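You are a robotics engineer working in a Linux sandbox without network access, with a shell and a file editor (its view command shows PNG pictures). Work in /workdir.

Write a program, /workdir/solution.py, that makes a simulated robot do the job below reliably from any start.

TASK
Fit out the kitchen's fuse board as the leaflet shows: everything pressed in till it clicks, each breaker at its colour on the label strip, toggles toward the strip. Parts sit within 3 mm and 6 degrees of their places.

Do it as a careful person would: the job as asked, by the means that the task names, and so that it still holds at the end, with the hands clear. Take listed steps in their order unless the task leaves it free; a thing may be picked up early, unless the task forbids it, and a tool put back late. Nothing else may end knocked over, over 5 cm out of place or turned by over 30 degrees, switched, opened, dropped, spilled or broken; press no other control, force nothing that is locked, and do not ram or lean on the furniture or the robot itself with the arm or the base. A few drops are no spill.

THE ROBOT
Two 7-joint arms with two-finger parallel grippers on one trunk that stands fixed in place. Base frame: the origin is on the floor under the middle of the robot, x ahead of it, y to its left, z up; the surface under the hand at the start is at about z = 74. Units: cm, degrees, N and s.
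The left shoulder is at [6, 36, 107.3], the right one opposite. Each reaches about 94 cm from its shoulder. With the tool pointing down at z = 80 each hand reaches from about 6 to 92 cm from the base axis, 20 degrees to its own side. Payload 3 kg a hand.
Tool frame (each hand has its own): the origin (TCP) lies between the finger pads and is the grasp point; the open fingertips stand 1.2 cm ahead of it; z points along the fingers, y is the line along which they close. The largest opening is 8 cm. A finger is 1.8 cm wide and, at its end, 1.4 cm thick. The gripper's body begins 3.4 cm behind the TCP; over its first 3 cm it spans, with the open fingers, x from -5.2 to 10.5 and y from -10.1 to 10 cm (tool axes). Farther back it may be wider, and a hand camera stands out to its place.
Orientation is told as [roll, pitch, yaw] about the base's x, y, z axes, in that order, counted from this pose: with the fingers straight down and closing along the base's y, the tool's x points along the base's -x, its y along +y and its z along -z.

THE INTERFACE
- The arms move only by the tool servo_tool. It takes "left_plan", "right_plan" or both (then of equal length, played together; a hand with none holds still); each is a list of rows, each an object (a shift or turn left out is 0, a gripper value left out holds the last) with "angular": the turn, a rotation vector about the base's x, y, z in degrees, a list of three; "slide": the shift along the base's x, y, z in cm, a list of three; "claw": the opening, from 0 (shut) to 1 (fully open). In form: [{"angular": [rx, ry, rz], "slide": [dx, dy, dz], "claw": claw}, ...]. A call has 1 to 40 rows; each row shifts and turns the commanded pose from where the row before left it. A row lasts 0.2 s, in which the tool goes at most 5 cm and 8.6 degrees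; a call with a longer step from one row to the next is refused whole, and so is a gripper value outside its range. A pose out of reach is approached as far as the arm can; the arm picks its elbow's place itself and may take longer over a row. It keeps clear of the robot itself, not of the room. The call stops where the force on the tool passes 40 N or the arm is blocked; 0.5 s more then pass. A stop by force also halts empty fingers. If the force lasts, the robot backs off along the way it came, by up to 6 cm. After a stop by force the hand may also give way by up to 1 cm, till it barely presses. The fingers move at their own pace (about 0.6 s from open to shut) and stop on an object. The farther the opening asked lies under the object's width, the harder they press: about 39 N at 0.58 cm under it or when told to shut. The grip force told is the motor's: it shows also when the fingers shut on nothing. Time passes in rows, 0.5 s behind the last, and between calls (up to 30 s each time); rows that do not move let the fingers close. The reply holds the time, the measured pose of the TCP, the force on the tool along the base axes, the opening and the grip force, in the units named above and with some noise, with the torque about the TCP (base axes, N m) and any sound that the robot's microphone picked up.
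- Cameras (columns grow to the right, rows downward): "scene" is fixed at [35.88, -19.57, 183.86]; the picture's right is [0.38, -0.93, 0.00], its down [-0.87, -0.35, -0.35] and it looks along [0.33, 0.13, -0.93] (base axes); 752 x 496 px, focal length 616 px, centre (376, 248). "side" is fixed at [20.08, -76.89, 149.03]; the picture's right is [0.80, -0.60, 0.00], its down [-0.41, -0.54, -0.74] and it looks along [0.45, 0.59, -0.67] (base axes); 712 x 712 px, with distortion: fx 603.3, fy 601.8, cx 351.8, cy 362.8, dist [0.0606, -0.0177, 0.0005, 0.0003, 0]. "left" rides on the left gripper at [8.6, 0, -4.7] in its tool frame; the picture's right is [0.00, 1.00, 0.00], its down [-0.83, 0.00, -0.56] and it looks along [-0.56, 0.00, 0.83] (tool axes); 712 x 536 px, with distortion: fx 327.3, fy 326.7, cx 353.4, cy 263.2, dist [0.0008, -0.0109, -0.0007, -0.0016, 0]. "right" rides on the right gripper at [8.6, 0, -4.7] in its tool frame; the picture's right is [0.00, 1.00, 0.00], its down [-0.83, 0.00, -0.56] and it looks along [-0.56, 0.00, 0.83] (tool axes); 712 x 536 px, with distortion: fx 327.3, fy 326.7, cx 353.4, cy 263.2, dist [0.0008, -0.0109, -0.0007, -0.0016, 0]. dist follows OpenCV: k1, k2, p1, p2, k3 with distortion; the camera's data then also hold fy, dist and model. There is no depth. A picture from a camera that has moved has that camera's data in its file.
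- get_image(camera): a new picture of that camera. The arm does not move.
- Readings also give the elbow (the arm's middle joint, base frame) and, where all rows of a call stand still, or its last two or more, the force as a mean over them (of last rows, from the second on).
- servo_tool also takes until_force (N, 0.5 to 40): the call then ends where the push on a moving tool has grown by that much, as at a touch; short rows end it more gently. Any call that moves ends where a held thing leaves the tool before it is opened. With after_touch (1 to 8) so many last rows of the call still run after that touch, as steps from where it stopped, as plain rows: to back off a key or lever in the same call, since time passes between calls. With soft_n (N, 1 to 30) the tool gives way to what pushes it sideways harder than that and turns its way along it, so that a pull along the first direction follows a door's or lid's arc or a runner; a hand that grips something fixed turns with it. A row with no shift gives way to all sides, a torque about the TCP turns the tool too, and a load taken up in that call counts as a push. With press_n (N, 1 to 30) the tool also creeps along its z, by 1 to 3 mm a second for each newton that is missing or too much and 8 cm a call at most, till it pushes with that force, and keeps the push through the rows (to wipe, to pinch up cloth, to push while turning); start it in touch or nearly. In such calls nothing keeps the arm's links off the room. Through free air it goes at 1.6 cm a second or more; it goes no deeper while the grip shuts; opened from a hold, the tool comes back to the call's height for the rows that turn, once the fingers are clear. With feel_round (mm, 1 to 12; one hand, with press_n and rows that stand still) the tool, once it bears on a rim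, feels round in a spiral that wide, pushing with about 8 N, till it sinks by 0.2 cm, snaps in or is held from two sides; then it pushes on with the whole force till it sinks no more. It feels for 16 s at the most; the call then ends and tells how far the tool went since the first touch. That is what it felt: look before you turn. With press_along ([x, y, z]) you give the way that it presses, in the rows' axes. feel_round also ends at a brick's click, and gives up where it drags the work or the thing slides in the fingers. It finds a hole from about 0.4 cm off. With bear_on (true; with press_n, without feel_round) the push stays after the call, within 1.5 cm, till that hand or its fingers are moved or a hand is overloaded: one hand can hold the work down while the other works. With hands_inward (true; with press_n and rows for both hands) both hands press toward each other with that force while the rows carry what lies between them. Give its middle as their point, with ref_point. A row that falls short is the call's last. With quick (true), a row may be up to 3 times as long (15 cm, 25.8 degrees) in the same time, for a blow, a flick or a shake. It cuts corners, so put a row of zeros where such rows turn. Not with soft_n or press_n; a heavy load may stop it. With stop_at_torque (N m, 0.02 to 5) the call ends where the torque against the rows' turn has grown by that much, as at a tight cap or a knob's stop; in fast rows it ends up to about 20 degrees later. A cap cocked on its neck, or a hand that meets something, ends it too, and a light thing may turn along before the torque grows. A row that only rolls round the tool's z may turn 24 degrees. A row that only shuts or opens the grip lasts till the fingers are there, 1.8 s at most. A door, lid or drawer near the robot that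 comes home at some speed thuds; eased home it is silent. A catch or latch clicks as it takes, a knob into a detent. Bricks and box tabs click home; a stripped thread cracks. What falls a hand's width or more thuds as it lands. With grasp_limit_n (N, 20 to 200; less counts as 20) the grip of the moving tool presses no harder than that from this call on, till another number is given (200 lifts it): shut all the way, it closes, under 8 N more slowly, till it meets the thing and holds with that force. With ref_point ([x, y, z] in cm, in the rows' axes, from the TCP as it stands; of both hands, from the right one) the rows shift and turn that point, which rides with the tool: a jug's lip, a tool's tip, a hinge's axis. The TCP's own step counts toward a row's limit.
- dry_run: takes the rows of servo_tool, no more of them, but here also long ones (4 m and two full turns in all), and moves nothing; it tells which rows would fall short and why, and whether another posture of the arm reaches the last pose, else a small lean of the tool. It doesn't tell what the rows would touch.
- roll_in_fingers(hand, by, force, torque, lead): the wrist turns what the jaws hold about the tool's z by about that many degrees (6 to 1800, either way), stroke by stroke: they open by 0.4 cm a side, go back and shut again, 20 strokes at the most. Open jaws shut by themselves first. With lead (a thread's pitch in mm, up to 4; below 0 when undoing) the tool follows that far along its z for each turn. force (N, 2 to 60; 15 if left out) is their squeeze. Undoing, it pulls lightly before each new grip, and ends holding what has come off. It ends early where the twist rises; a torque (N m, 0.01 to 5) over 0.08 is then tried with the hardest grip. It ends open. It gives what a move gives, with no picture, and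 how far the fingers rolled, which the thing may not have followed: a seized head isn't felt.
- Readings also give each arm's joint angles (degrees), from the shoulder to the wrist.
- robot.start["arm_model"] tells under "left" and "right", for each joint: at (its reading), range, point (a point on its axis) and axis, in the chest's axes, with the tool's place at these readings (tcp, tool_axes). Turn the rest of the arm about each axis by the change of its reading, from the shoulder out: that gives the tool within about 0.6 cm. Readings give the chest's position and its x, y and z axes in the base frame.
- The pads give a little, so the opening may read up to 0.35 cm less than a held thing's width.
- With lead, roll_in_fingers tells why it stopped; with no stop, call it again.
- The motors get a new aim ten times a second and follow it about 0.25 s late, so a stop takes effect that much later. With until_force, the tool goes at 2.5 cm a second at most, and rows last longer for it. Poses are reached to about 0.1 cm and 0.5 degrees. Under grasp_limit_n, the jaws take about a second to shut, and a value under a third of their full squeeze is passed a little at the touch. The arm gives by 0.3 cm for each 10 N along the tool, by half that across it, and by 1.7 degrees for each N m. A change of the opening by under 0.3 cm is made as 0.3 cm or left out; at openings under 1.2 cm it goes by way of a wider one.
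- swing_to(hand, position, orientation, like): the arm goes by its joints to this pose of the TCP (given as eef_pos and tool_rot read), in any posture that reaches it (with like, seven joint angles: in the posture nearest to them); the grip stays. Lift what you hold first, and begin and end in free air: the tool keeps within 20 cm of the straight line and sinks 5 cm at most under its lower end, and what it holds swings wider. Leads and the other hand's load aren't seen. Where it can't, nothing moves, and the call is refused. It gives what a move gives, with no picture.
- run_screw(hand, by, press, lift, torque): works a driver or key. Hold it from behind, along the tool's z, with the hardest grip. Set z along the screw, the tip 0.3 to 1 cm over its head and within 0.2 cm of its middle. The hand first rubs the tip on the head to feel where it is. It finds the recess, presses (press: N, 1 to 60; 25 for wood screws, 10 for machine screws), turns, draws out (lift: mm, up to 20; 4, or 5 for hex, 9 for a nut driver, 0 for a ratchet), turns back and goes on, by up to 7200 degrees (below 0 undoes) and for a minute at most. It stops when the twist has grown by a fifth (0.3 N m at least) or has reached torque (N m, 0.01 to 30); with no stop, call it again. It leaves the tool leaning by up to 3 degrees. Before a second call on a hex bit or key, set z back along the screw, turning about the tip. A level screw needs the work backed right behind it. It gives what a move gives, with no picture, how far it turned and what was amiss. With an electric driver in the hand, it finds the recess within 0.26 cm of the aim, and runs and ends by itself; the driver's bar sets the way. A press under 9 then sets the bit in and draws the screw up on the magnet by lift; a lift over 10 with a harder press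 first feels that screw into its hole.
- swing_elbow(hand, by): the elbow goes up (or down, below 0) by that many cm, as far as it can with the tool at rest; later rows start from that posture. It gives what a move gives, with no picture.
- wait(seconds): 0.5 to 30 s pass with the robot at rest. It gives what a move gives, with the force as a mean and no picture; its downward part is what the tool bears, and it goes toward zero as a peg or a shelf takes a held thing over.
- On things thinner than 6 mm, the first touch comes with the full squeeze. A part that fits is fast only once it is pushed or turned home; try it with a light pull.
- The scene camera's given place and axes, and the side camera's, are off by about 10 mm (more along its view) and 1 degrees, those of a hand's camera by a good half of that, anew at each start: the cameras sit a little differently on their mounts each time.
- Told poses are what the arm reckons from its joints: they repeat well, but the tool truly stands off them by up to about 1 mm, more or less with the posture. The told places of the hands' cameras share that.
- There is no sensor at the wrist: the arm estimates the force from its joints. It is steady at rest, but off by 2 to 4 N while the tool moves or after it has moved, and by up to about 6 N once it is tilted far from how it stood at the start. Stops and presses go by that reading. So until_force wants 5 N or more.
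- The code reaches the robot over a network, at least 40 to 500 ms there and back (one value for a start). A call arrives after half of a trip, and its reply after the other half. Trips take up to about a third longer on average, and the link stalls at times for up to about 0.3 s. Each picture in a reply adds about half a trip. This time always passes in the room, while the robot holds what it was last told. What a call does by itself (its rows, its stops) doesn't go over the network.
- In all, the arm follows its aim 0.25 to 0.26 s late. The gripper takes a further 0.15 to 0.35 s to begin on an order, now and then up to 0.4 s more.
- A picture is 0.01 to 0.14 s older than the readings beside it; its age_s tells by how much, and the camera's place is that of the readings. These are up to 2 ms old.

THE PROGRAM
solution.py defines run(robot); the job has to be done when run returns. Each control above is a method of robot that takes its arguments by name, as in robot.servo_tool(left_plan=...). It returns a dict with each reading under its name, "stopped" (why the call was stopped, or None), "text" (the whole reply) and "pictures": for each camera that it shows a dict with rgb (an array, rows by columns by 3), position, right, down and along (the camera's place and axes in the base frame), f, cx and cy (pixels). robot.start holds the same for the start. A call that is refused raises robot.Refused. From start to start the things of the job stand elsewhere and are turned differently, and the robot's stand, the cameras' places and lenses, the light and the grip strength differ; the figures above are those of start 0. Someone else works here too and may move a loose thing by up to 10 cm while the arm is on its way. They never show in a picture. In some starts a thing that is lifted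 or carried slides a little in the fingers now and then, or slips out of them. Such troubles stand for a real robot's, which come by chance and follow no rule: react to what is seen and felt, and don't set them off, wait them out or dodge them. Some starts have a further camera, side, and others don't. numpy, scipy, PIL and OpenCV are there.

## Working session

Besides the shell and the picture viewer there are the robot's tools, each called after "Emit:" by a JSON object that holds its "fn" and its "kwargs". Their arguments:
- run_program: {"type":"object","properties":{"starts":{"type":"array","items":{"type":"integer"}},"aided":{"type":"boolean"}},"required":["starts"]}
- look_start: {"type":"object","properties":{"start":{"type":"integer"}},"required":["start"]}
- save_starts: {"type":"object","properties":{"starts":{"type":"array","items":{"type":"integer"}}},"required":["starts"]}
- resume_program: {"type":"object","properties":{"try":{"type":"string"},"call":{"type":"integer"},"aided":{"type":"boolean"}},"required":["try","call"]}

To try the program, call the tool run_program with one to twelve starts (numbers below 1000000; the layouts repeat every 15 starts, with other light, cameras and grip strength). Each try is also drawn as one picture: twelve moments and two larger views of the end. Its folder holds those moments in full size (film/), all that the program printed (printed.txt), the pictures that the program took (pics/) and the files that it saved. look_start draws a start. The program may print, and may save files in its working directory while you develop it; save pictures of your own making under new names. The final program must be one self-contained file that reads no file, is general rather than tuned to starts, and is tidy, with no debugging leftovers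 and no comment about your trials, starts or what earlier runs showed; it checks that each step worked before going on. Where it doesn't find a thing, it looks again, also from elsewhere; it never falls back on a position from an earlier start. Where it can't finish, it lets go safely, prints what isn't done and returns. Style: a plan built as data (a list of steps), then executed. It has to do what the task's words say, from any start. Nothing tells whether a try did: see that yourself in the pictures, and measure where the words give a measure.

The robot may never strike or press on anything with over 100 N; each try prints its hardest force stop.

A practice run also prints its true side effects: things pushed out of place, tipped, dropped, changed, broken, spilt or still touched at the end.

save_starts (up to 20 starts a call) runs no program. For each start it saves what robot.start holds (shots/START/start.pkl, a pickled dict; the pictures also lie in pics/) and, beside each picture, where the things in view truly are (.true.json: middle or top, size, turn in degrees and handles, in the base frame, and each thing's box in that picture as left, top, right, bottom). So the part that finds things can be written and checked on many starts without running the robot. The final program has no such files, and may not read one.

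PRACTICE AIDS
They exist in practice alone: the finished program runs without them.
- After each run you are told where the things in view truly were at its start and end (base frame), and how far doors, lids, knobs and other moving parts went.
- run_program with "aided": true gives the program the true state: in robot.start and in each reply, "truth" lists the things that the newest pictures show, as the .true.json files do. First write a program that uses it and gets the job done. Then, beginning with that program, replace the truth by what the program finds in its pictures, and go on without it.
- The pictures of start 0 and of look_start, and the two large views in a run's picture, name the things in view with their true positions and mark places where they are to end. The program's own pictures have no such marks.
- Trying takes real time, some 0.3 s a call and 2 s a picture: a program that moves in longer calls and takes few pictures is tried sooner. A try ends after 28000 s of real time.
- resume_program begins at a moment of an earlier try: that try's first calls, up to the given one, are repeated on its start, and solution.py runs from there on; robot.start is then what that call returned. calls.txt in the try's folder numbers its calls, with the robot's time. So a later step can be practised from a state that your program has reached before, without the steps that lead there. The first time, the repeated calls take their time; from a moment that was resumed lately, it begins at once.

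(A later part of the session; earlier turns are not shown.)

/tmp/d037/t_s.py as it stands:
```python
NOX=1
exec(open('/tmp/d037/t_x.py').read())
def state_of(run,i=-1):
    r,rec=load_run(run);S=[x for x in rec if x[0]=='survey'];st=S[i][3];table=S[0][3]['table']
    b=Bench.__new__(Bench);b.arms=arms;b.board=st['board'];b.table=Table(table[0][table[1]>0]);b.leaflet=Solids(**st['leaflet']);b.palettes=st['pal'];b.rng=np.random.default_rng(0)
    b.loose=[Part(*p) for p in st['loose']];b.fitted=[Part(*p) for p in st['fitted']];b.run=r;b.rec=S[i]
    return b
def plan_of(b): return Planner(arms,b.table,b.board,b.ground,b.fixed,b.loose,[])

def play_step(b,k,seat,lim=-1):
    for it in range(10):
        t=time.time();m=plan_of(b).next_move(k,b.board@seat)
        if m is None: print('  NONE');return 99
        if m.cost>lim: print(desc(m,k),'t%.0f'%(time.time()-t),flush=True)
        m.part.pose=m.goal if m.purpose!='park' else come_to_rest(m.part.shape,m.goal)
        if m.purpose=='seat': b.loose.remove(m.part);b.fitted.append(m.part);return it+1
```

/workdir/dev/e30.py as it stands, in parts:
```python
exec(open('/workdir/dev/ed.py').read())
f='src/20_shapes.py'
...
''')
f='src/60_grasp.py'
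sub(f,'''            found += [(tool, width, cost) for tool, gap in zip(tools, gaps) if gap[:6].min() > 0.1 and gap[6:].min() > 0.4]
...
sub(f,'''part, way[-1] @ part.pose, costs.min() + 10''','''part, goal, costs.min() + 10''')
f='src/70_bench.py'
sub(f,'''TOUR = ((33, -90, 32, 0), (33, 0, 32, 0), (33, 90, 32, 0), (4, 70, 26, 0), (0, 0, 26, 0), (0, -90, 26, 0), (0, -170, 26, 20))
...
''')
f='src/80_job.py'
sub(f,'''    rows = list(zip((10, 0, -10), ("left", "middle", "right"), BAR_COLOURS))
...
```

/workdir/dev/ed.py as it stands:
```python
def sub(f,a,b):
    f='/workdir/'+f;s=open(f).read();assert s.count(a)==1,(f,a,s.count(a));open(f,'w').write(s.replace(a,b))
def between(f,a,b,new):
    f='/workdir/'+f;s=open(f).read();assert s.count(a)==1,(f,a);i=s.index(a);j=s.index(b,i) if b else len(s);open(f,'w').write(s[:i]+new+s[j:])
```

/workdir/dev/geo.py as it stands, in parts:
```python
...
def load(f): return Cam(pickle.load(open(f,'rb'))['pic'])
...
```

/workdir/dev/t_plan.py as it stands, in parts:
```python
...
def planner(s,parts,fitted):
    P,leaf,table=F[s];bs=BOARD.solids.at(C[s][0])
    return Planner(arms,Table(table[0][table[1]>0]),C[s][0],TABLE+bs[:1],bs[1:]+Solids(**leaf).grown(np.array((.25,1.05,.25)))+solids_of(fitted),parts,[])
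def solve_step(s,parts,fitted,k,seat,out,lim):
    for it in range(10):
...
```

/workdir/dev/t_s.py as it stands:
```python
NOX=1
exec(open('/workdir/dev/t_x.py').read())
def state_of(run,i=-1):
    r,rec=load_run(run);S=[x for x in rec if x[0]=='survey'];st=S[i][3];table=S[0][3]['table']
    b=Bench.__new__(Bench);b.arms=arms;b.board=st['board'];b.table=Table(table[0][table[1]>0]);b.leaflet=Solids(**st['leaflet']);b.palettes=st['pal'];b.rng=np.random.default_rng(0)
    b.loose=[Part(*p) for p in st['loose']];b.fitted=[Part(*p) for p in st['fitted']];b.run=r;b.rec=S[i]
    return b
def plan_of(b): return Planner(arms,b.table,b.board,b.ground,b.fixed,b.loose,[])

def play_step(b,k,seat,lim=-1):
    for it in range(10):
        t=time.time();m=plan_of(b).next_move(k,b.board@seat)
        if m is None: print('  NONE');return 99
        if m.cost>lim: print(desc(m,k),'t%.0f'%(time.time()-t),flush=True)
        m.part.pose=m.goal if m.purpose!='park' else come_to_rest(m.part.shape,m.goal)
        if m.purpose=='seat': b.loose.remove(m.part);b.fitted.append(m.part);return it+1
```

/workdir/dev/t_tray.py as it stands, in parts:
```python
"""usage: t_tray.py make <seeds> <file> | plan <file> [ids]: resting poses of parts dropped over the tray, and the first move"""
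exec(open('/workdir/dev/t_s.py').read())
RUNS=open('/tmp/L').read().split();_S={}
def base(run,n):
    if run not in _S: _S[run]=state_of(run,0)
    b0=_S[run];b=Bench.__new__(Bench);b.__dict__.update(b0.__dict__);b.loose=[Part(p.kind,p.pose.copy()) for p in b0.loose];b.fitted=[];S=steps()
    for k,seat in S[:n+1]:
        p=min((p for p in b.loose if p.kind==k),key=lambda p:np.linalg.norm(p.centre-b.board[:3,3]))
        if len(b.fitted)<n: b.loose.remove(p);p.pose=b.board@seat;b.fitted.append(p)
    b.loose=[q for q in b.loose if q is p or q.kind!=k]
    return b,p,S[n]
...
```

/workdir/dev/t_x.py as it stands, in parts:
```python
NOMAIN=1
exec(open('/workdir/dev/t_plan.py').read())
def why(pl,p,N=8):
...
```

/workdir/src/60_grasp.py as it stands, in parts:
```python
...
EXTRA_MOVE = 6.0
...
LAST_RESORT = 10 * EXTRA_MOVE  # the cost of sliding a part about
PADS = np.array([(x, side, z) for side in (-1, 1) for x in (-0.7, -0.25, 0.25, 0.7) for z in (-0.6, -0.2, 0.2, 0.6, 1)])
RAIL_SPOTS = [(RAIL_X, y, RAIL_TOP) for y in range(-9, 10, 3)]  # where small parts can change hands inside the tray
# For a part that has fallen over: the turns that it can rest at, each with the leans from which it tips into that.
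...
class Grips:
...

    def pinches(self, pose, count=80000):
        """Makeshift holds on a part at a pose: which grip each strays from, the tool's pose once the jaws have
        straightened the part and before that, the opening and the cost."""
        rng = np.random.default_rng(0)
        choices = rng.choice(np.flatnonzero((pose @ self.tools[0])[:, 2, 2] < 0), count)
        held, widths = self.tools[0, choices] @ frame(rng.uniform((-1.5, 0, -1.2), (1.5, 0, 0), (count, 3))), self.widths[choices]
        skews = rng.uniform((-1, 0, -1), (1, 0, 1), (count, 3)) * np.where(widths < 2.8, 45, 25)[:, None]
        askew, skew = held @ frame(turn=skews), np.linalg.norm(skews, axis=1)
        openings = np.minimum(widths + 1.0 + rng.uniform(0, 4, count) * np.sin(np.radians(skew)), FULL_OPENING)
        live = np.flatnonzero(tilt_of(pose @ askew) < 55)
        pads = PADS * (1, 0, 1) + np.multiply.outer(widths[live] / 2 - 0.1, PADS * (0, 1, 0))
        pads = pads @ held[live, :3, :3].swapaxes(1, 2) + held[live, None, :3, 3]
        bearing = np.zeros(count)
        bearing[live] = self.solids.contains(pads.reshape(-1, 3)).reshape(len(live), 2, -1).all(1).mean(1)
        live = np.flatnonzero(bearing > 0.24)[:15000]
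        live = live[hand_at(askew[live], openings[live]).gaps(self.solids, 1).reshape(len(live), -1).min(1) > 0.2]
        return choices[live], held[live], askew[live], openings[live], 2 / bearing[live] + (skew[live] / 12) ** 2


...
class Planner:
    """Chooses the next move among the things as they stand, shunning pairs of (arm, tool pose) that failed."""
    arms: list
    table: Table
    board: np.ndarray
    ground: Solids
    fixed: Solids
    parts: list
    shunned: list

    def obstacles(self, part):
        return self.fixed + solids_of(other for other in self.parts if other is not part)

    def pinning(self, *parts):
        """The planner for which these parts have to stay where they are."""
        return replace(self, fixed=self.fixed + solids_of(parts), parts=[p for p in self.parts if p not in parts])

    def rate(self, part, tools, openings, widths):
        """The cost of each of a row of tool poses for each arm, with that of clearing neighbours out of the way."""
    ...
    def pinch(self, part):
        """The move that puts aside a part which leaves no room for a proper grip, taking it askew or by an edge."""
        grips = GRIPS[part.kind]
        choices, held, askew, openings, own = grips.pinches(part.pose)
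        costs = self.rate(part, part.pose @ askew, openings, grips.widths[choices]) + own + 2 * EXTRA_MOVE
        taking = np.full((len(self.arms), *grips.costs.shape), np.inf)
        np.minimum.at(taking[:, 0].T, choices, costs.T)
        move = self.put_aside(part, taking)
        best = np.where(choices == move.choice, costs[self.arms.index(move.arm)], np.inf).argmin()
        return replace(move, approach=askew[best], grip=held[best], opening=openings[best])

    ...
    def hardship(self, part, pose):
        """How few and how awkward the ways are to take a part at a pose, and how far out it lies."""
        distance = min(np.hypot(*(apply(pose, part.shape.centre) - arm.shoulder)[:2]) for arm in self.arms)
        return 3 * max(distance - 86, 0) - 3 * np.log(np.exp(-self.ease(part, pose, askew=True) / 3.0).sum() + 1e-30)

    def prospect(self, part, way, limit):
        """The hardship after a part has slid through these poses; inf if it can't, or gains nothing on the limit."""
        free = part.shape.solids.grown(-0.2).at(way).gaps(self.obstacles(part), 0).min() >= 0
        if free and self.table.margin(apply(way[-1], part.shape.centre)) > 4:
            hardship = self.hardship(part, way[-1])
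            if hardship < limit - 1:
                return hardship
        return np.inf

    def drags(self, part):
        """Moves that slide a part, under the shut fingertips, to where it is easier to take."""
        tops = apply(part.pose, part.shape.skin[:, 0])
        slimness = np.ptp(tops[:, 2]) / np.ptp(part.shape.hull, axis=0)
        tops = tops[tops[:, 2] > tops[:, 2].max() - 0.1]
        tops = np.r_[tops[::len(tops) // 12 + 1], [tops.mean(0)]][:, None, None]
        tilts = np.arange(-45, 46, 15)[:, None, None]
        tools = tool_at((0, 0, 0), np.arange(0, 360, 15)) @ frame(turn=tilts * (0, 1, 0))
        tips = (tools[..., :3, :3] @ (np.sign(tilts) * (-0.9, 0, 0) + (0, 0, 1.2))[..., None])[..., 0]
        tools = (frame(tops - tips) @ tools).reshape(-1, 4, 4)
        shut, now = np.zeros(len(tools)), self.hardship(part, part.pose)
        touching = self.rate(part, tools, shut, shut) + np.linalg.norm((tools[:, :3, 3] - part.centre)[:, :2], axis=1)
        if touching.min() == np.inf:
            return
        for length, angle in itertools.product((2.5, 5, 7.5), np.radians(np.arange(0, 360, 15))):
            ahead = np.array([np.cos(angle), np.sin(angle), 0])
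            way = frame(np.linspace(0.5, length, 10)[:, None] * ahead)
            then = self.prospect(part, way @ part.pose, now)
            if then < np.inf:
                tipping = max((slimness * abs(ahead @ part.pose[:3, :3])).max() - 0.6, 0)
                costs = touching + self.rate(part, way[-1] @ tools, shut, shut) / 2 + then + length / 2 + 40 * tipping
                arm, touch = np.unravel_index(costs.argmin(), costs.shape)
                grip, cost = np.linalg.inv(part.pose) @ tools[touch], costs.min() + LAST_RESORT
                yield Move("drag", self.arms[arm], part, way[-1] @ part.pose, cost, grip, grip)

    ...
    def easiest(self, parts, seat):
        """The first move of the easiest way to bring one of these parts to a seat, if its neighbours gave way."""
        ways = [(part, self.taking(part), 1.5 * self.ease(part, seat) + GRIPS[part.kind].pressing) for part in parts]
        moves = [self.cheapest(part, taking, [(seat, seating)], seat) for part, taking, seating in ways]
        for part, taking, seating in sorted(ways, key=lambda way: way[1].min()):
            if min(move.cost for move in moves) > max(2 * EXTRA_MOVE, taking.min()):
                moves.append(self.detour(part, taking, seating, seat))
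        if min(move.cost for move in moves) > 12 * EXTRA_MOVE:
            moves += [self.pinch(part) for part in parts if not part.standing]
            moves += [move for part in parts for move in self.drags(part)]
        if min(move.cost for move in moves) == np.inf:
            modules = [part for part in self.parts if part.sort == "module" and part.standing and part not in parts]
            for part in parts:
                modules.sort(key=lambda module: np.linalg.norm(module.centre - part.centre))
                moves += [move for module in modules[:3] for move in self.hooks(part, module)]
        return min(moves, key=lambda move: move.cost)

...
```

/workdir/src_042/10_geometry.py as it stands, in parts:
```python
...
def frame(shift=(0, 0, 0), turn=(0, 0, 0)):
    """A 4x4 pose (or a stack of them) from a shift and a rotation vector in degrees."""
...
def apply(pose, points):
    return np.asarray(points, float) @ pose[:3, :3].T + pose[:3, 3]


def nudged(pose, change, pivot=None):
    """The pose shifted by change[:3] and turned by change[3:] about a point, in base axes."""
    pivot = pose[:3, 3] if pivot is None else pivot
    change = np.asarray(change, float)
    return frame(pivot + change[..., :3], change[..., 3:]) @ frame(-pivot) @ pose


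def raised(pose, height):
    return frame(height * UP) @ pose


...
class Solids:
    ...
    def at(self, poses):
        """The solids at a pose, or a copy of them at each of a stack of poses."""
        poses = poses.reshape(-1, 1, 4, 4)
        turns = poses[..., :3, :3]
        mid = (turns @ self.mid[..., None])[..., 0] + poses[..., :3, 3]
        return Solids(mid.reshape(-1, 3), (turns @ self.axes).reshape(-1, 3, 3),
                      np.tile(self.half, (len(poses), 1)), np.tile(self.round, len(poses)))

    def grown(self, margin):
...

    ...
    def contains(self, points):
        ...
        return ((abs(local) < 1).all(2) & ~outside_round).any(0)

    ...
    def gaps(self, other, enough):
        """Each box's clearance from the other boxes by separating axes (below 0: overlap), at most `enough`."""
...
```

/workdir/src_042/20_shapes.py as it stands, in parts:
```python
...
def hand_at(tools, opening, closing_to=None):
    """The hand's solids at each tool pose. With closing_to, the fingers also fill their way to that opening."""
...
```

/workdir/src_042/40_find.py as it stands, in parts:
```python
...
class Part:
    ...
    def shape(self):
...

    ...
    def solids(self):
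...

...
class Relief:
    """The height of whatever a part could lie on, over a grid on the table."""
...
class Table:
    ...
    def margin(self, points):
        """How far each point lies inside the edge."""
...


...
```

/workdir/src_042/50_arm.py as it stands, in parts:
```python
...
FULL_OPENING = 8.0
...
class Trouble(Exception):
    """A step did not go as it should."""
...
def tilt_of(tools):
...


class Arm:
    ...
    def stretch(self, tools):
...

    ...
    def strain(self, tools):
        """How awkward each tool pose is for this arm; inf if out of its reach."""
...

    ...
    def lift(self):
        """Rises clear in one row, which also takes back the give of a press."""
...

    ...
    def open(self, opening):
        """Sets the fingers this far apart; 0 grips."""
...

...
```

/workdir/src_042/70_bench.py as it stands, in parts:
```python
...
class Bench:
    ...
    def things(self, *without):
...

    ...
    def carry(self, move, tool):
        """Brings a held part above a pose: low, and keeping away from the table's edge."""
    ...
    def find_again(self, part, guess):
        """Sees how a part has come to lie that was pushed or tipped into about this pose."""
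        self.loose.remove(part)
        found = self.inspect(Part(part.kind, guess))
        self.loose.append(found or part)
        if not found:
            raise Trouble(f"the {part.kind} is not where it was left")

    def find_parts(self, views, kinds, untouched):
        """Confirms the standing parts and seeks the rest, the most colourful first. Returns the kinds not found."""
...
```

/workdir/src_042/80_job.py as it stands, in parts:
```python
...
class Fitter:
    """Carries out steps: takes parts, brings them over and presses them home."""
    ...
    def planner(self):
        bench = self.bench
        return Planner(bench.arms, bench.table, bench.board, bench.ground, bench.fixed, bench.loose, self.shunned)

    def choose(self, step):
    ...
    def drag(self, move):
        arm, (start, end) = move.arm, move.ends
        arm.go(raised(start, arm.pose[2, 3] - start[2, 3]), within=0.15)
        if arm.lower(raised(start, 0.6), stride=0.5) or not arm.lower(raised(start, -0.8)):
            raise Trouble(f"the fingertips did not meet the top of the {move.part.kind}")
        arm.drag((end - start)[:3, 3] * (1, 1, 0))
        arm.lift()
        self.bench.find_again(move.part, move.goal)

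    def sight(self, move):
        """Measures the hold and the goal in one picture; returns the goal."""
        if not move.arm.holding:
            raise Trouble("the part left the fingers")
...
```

```bash
cd /workdir; export OMP_NUM_THREADS=1; cat > dev/t_st.py <<'E'
import sys
ids=eval(sys.argv[1]);sys.argv[1]='x'
exec(open('/workdir/dev/t_tray.py').read())
D=pickle.load(open('/workdir/dev/tr.pk','rb'))
for s in ids:
    run,n,T=D[s];b,p,_=base(run,n);p.pose=T;pl=plan_of(b);ob=pl.obstacles(p);print(s,p.kind)
    rel=Relief(b.table.grid,b.ground+b.things(p))
    for shrink,climb_ in ((.2,0),(.2,.5),(.2,1.)):
        out=[]
        for length,angle,turn in itertools.product((1.25,2.5,5),np.radians(np.arange(0,360,15)),(0,-20,20)):
            way=nudged(p.pose,np.linspace(.1,1,10)[:,None]*(length*np.cos(angle),length*np.sin(angle),0,0,0,turn),p.centre)
            if p.shape.solids.grown(-shrink).at(raised(way,climb_)).gaps(ob,0).min()>=0:
                out.append((round(pl.hardship(p,raised(way[-1],climb_/2))),length,round(np.degrees(angle)),turn))
        print('  ',shrink,climb_,len(out),sorted(out)[:3],flush=True)
E
python3 dev/t_st.py 91,94,116 > /tmp/a 2>&1 & python3 dev/t_st.py 157,122,223 > /tmp/b 2>&1; wait; cat /tmp/a /tmp/b
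```

```text
91 blue bar
   0.2 0 6 [(207, 1.25, 0, -20), (207, 1.25, 0, 0), (207, 1.25, 225, 20)]
   0.2 0.5 6 [(207, 1.25, 0, -20), (207, 1.25, 0, 0), (207, 1.25, 225, 20)]
   0.2 1.0 6 [(3, 2.5, 0, 0), (207, 1.25, 0, -20), (207, 1.25, 0, 0)]
94 blue bar
   0.2 0 0 []
   0.2 0.5 14 [(207, 1.25, 105, 0), (207, 1.25, 120, -20), (207, 1.25, 135, -20)]
   0.2 1.0 39 [(-7, 2.5, 90, -20), (-7, 5, 270, -20), (-4, 1.25, 90, -20)]
116 green bar
   0.2 0 0 []
   0.2 0.5 60 [(-11, 5, 135, 20), (-10, 2.5, 120, 20), (-10, 5, 120, 0)]
   0.2 1.0 69 [(-12, 5, 120, 20), (-12, 5, 135, 20), (-11, 5, 105, 20)]
157 blue bar
   0.2 0 12 [(207, 1.25, 45, 20), (207, 1.25, 60, 20), (207, 1.25, 75, 20)]
   0.2 0.5 12 [(207, 1.25, 45, 20), (207, 1.25, 60, 20), (207, 1.25, 75, 20)]
   0.2 1.0 17 [(207, 1.25, 45, 20), (207, 1.25, 60, 20), (207, 1.25, 75, 20)]
122 purple module
   0.2 0 2 [(207, 1.25, 0, 0), (207, 2.5, 0, -20)]
   0.2 0.5 2 [(207, 1.25, 0, 0), (207, 2.5, 0, -20)]
   0.2 1.0 2 [(207, 1.25, 0, 0), (207, 2.5, 0, -20)]
223 orange module
   0.2 0 0 []
   0.2 0.5 3 [(207, 1.25, 270, 0), (207, 2.5, 270, 0), (207, 5, 270, 0)]
   0.2 1.0 42 [(207, 1.25, 90, 0), (207, 1.25, 105, 0), (207, 1.25, 120, 0)]
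```

```bash
cd /workdir; export OMP_NUM_THREADS=1; python3 - <<'E'
exec(open('/workdir/dev/ed.py').read())
G='src/60_grasp.py'
between(G,'    def pinches(self, pose','\n\nGRIPS = ','''    def pinches(self, pose, rng, count=60000):
        """Makeshift holds on a part at a pose: the grip that each strays from, the tool's pose once the jaws have
        straightened the part, its pose before that, the opening and the cost."""
        choices = rng.choice(np.flatnonzero((pose @ self.tools[0])[:, 2, 2] < 0), count)
        widths, held = self.widths[choices], self.tools[0, choices] @ frame(rng.uniform(*PINCH_SHIFTS, (count, 3)))
        skews = rng.uniform(-1, 1, (count, 3)) * np.outer(np.where(widths < 2.8, 45, 25), (1, 0, 1))
        askew, skew = held @ frame(turn=skews), np.linalg.norm(skews, axis=1)
        openings = np.minimum(widths + 1.0 + rng.uniform(0, 4, count) * np.sin(np.radians(skew)), FULL_OPENING)
        live, bearing = np.flatnonzero(tilt_of(pose @ askew) < 55), np.zeros(count)
        pads = PADS * (1, 0, 1) + np.multiply.outer(widths[live] / 2 - 0.1, PADS * (0, 1, 0))
        pads = pads @ held[live, :3, :3].swapaxes(1, 2) + held[live, None, :3, 3]
        bearing[live] = self.solids.contains(pads.reshape(-1, 3)).reshape(len(live), 2, -1).all(1).mean(1)
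        live = np.flatnonzero(bearing > 0.24)[:count // 5]
        live = live[hand_at(askew[live], openings[live]).gaps(self.solids, 1).reshape(len(live), -1).min(1) > 0.2]
        return choices[live], held[live], askew[live], openings[live], 2 / bearing[live] + (skew[live] / 12) ** 2
''')
sub(G,'grips.pinches(part.pose)','grips.pinches(part.pose, self.rng)')
sub(G,'''    shunned: list
''','''    shunned: list
    rng: np.random.Generator
''')
between(G,'PADS = np','RAIL_SPOTS =','''LONG_SHOT = 100 * EXTRA_MOVE  # the cost of stirring up a part in the hope that it comes to lie better
PADS = np.array([(x, side, z) for side in (-1, 1) for x in (-0.7, -0.25, 0.25, 0.7) for z in (-0.6, -0.2, 0.2, 0.6, 1)])
PINCH_SHIFTS = (-1.5, 0, -1.2), (1.5, 0, 0)  # how far a makeshift hold may stray from a grip, in the tool frame
''')
between(G,'    def prospect(','    def drags(','''    def prospect(self, part, way, limit):
        """The hardship after a part has slid through these poses; a long shot if it jams or doesn't beat the limit."""
        if self.table.margin(apply(way[-1], part.shape.centre)) < 4:
            return np.inf
        overlap = -part.shape.solids.grown(-0.2).at(way).gaps(self.obstacles(part), 0).min()
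        hardship = limit if overlap else self.hardship(part, way[-1])
        return hardship if hardship < limit - 1 else LONG_SHOT + 30 * (overlap + self.rng.random())

''')
sub(G,'''        if min(move.cost for move in moves) == np.inf:
            modules''','''        if min(move.cost for move in moves) > LONG_SHOT:
            modules''')
sub('src/80_job.py','''        return Planner(bench.arms, bench.table, bench.board, bench.ground, bench.fixed, bench.loose, self.shunned)''',
'''        return Planner(bench.arms, bench.table, bench.board, bench.ground, bench.fixed, bench.loose,
                       self.shunned, bench.rng)''')
sub('src/80_job.py','''        arm.lift()
        self.bench.find_again(move.part, move.goal)

    def sight''','''        arm.lift()
        before = move.part.centre
        if np.linalg.norm(self.bench.find_again(move.part, move.goal).centre - before) < 0.4:
            raise Trouble(f"the {move.part.kind} did not slide")

    def sight''')
sub('src/70_bench.py','''            raise Trouble(f"the {part.kind} is not where it was left")
''','''            raise Trouble(f"the {part.kind} is not where it was left")
        return found
''')
sub('dev/t_s.py','b.fixed,b.loose,[])','b.fixed,b.loose,[],b.rng)')
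sub('dev/t_plan.py','parts,[])\ndef solve','parts,[],np.random.default_rng(0))\ndef solve')
E
grep -n "Planner(" dev/*.py | cut -c1-80
echo 91,94,116,122,157,223,182,65,126,230 > /tmp/n2
python3 dev/t_tray.py plan dev/tr.pk "[$(cat /tmp/n2)][::2]" > /tmp/a 2>&1 & python3 dev/t_tray.py plan dev/tr.pk "[$(cat /tmp/n2)][1::2]" > /tmp/b 2>&1; wait; sort -n /tmp/a /tmp/b
```

```text
dev/final_032.py:1642:        return Planner(bench.arms, bench.table, bench.grou
dev/final_035.py:1672:        return Planner(bench.arms, bench.table, bench.grou
dev/final_040.py:1727:        return Planner(bench.arms, bench.table, bench.boar
dev/t_plan.py:19:    return Planner(arms,Table(table[0][table[1]>0]),C[s][0],TAB
dev/t_s.py:8:def plan_of(b): return Planner(arms,b.table,b.board,b.ground,b.fixe
dev/t_why.py:5:    pl=Planner(arms,table,TABLE+bs[:1],bs[1:]+leaf.grown(.7),part
65 034_start107 0 grommet [ 12.5 -11.7   1. ] up [ 0.13 -0.07  0.99] take inf   grommet: r (88,-29) w0.0/0.0 o1.3 30/0/66.5 -> drag[ 88. -24.] up9 30/0/67.1 c674.5 t59
91 037_start116 5 blue bar [ 2.4 15.   2.3] up [-0.99 -0.   -0.15] take inf   blue bar: r (78,-3) w0.0/0.0 o2.2 15/75/68.0 -> drag[80. -3.] up99 15/75/70.3 c665.2 t45
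94 029_start105 4 blue bar [7.4 6.4 2.5] up [-0.89  0.   -0.46] take inf   blue bar: r (83,-10) w0.0/0.0 o1.8 15/0/68.7 -> drag[ 82. -12.] up117 15/0/66.8 c680.8 t46
116 034_start108 3 green bar [  9.2 -13.1   3.4] up [-0.47  0.14  0.87] take inf   green bar: r (84,-30) w0.0/0.0 o2.4 15/134/68.4 -> drag[ 84. -25.] up29 15/134/69.3 c692.8 t36
122 029_start102 15 purple module [ -4.1 -10.8   3.2] up [-0. -1. -0.] take inf   purple module: r (71,-31) w0.0/0.0 o2.2 15/89/56.8 -> drag[ 74. -31.] up90 15/90/59.3 c664.6 t32
126 034_start1204 0 grommet [12.4  8.6  0.8] up [-0.01  0.    1.  ] take inf   grommet: r (87,-8) w0.0/0.0 o1.1 30/194/71.1 -> drag[80. -6.] up1 30/194/65.1 c672.4 t11
157 029_start105 4 blue bar [ 6.4 14.3  2.2] up [-1.   -0.   -0.01] take inf   blue bar: r (81,-4) w0.0/0.0 o2.2 30/75/69.0 -> drag[79. -3.] up90 30/75/67.0 c670.8 t54
182 037_start116 3 green bar [13.7  0.1  0.7] up [ 1.  0. -0.] take inf   green bar: r (90,-17) w0.0/0.0 o2.2 30/180/69.7 -> drag[ 89. -19.] up90 30/179/68.6 c668.7 t36
223 034_start110 16 orange module [7.  4.1 3.6] up [0.09 0.97 0.23] take inf   orange module: r (86,-13) w0.0/0.0 o2.7 15/165/64.8 -> drag[ 86. -15.] up77 15/165/64.7 c679.2 t18
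230 028_start98 0 grommet [12.4 -5.4  0.8] up [-0.  0.  1.] take inf   grommet: r (87,-22) w0.0/0.0 o0.8 15/0/70.2 -> drag[ 80. -20.] up0 15/0/63.6 c667.9 t14
```

```bash
cd /workdir; export OMP_NUM_THREADS=1; python3 - <<'E'
exec(open('/workdir/dev/ed.py').read())
G='src/60_grasp.py'
sub(G,'''        return hardship if hardship < limit - 1 else LONG_SHOT + 30 * (overlap + self.rng.random())
''','''        if hardship < limit - 1:
            return hardship
        return LONG_SHOT + 15 * overlap * np.linalg.norm((way[-1] - way[0])[:3, 3]) + 30 * self.rng.random()
''')
E
cat > dev/95_stage.py <<'E'

# ---- development only: lets go of parts over the tray to exercise the recovery
_ph=Fitter.press_home;STG={}
def ph(s,move):
    b=s.bench;n=len(b.fitted)
    if not STG:
        rng=np.random.default_rng(int(abs(b.board[:3,3].sum())*1e6)%2**31);STG['rng']=rng;STG['at']={int(rng.integers(3,6)),*map(int,rng.choice(np.arange(6,19),5,replace=False))}
    if n in STG['at']:
        STG['at'].discard(n);rng=STG['rng']
        for _ in range(50):
            l=np.array([rng.uniform(-2,7),rng.uniform(-14,14) if rng.random()<.5 else rng.uniform(-14,-8)]);c=apply(b.board,(*l,0));g=move.goal.copy();g[:2,3]=c[:2]
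            tool=nudged(g,(0,0,0,*rng.normal(size=3)*(8,8,30)))@move.grip
            if np.isfinite(move.arm.strain(tool)) and move.arm.stretch(tool)<70: break
        b.carry(move,tool);move.arm.open(8);log('STAGED DROP',move.part.kind,l);raise Trouble('staged drop')
    return _ph(s,move)
Fitter.press_home=ph
E
cp dev/95_stage.py src/; ./build.sh; rm src/95_stage.py; awk 'length>120' src/[0-8]*.py
```

```text
2067 lines dev
```

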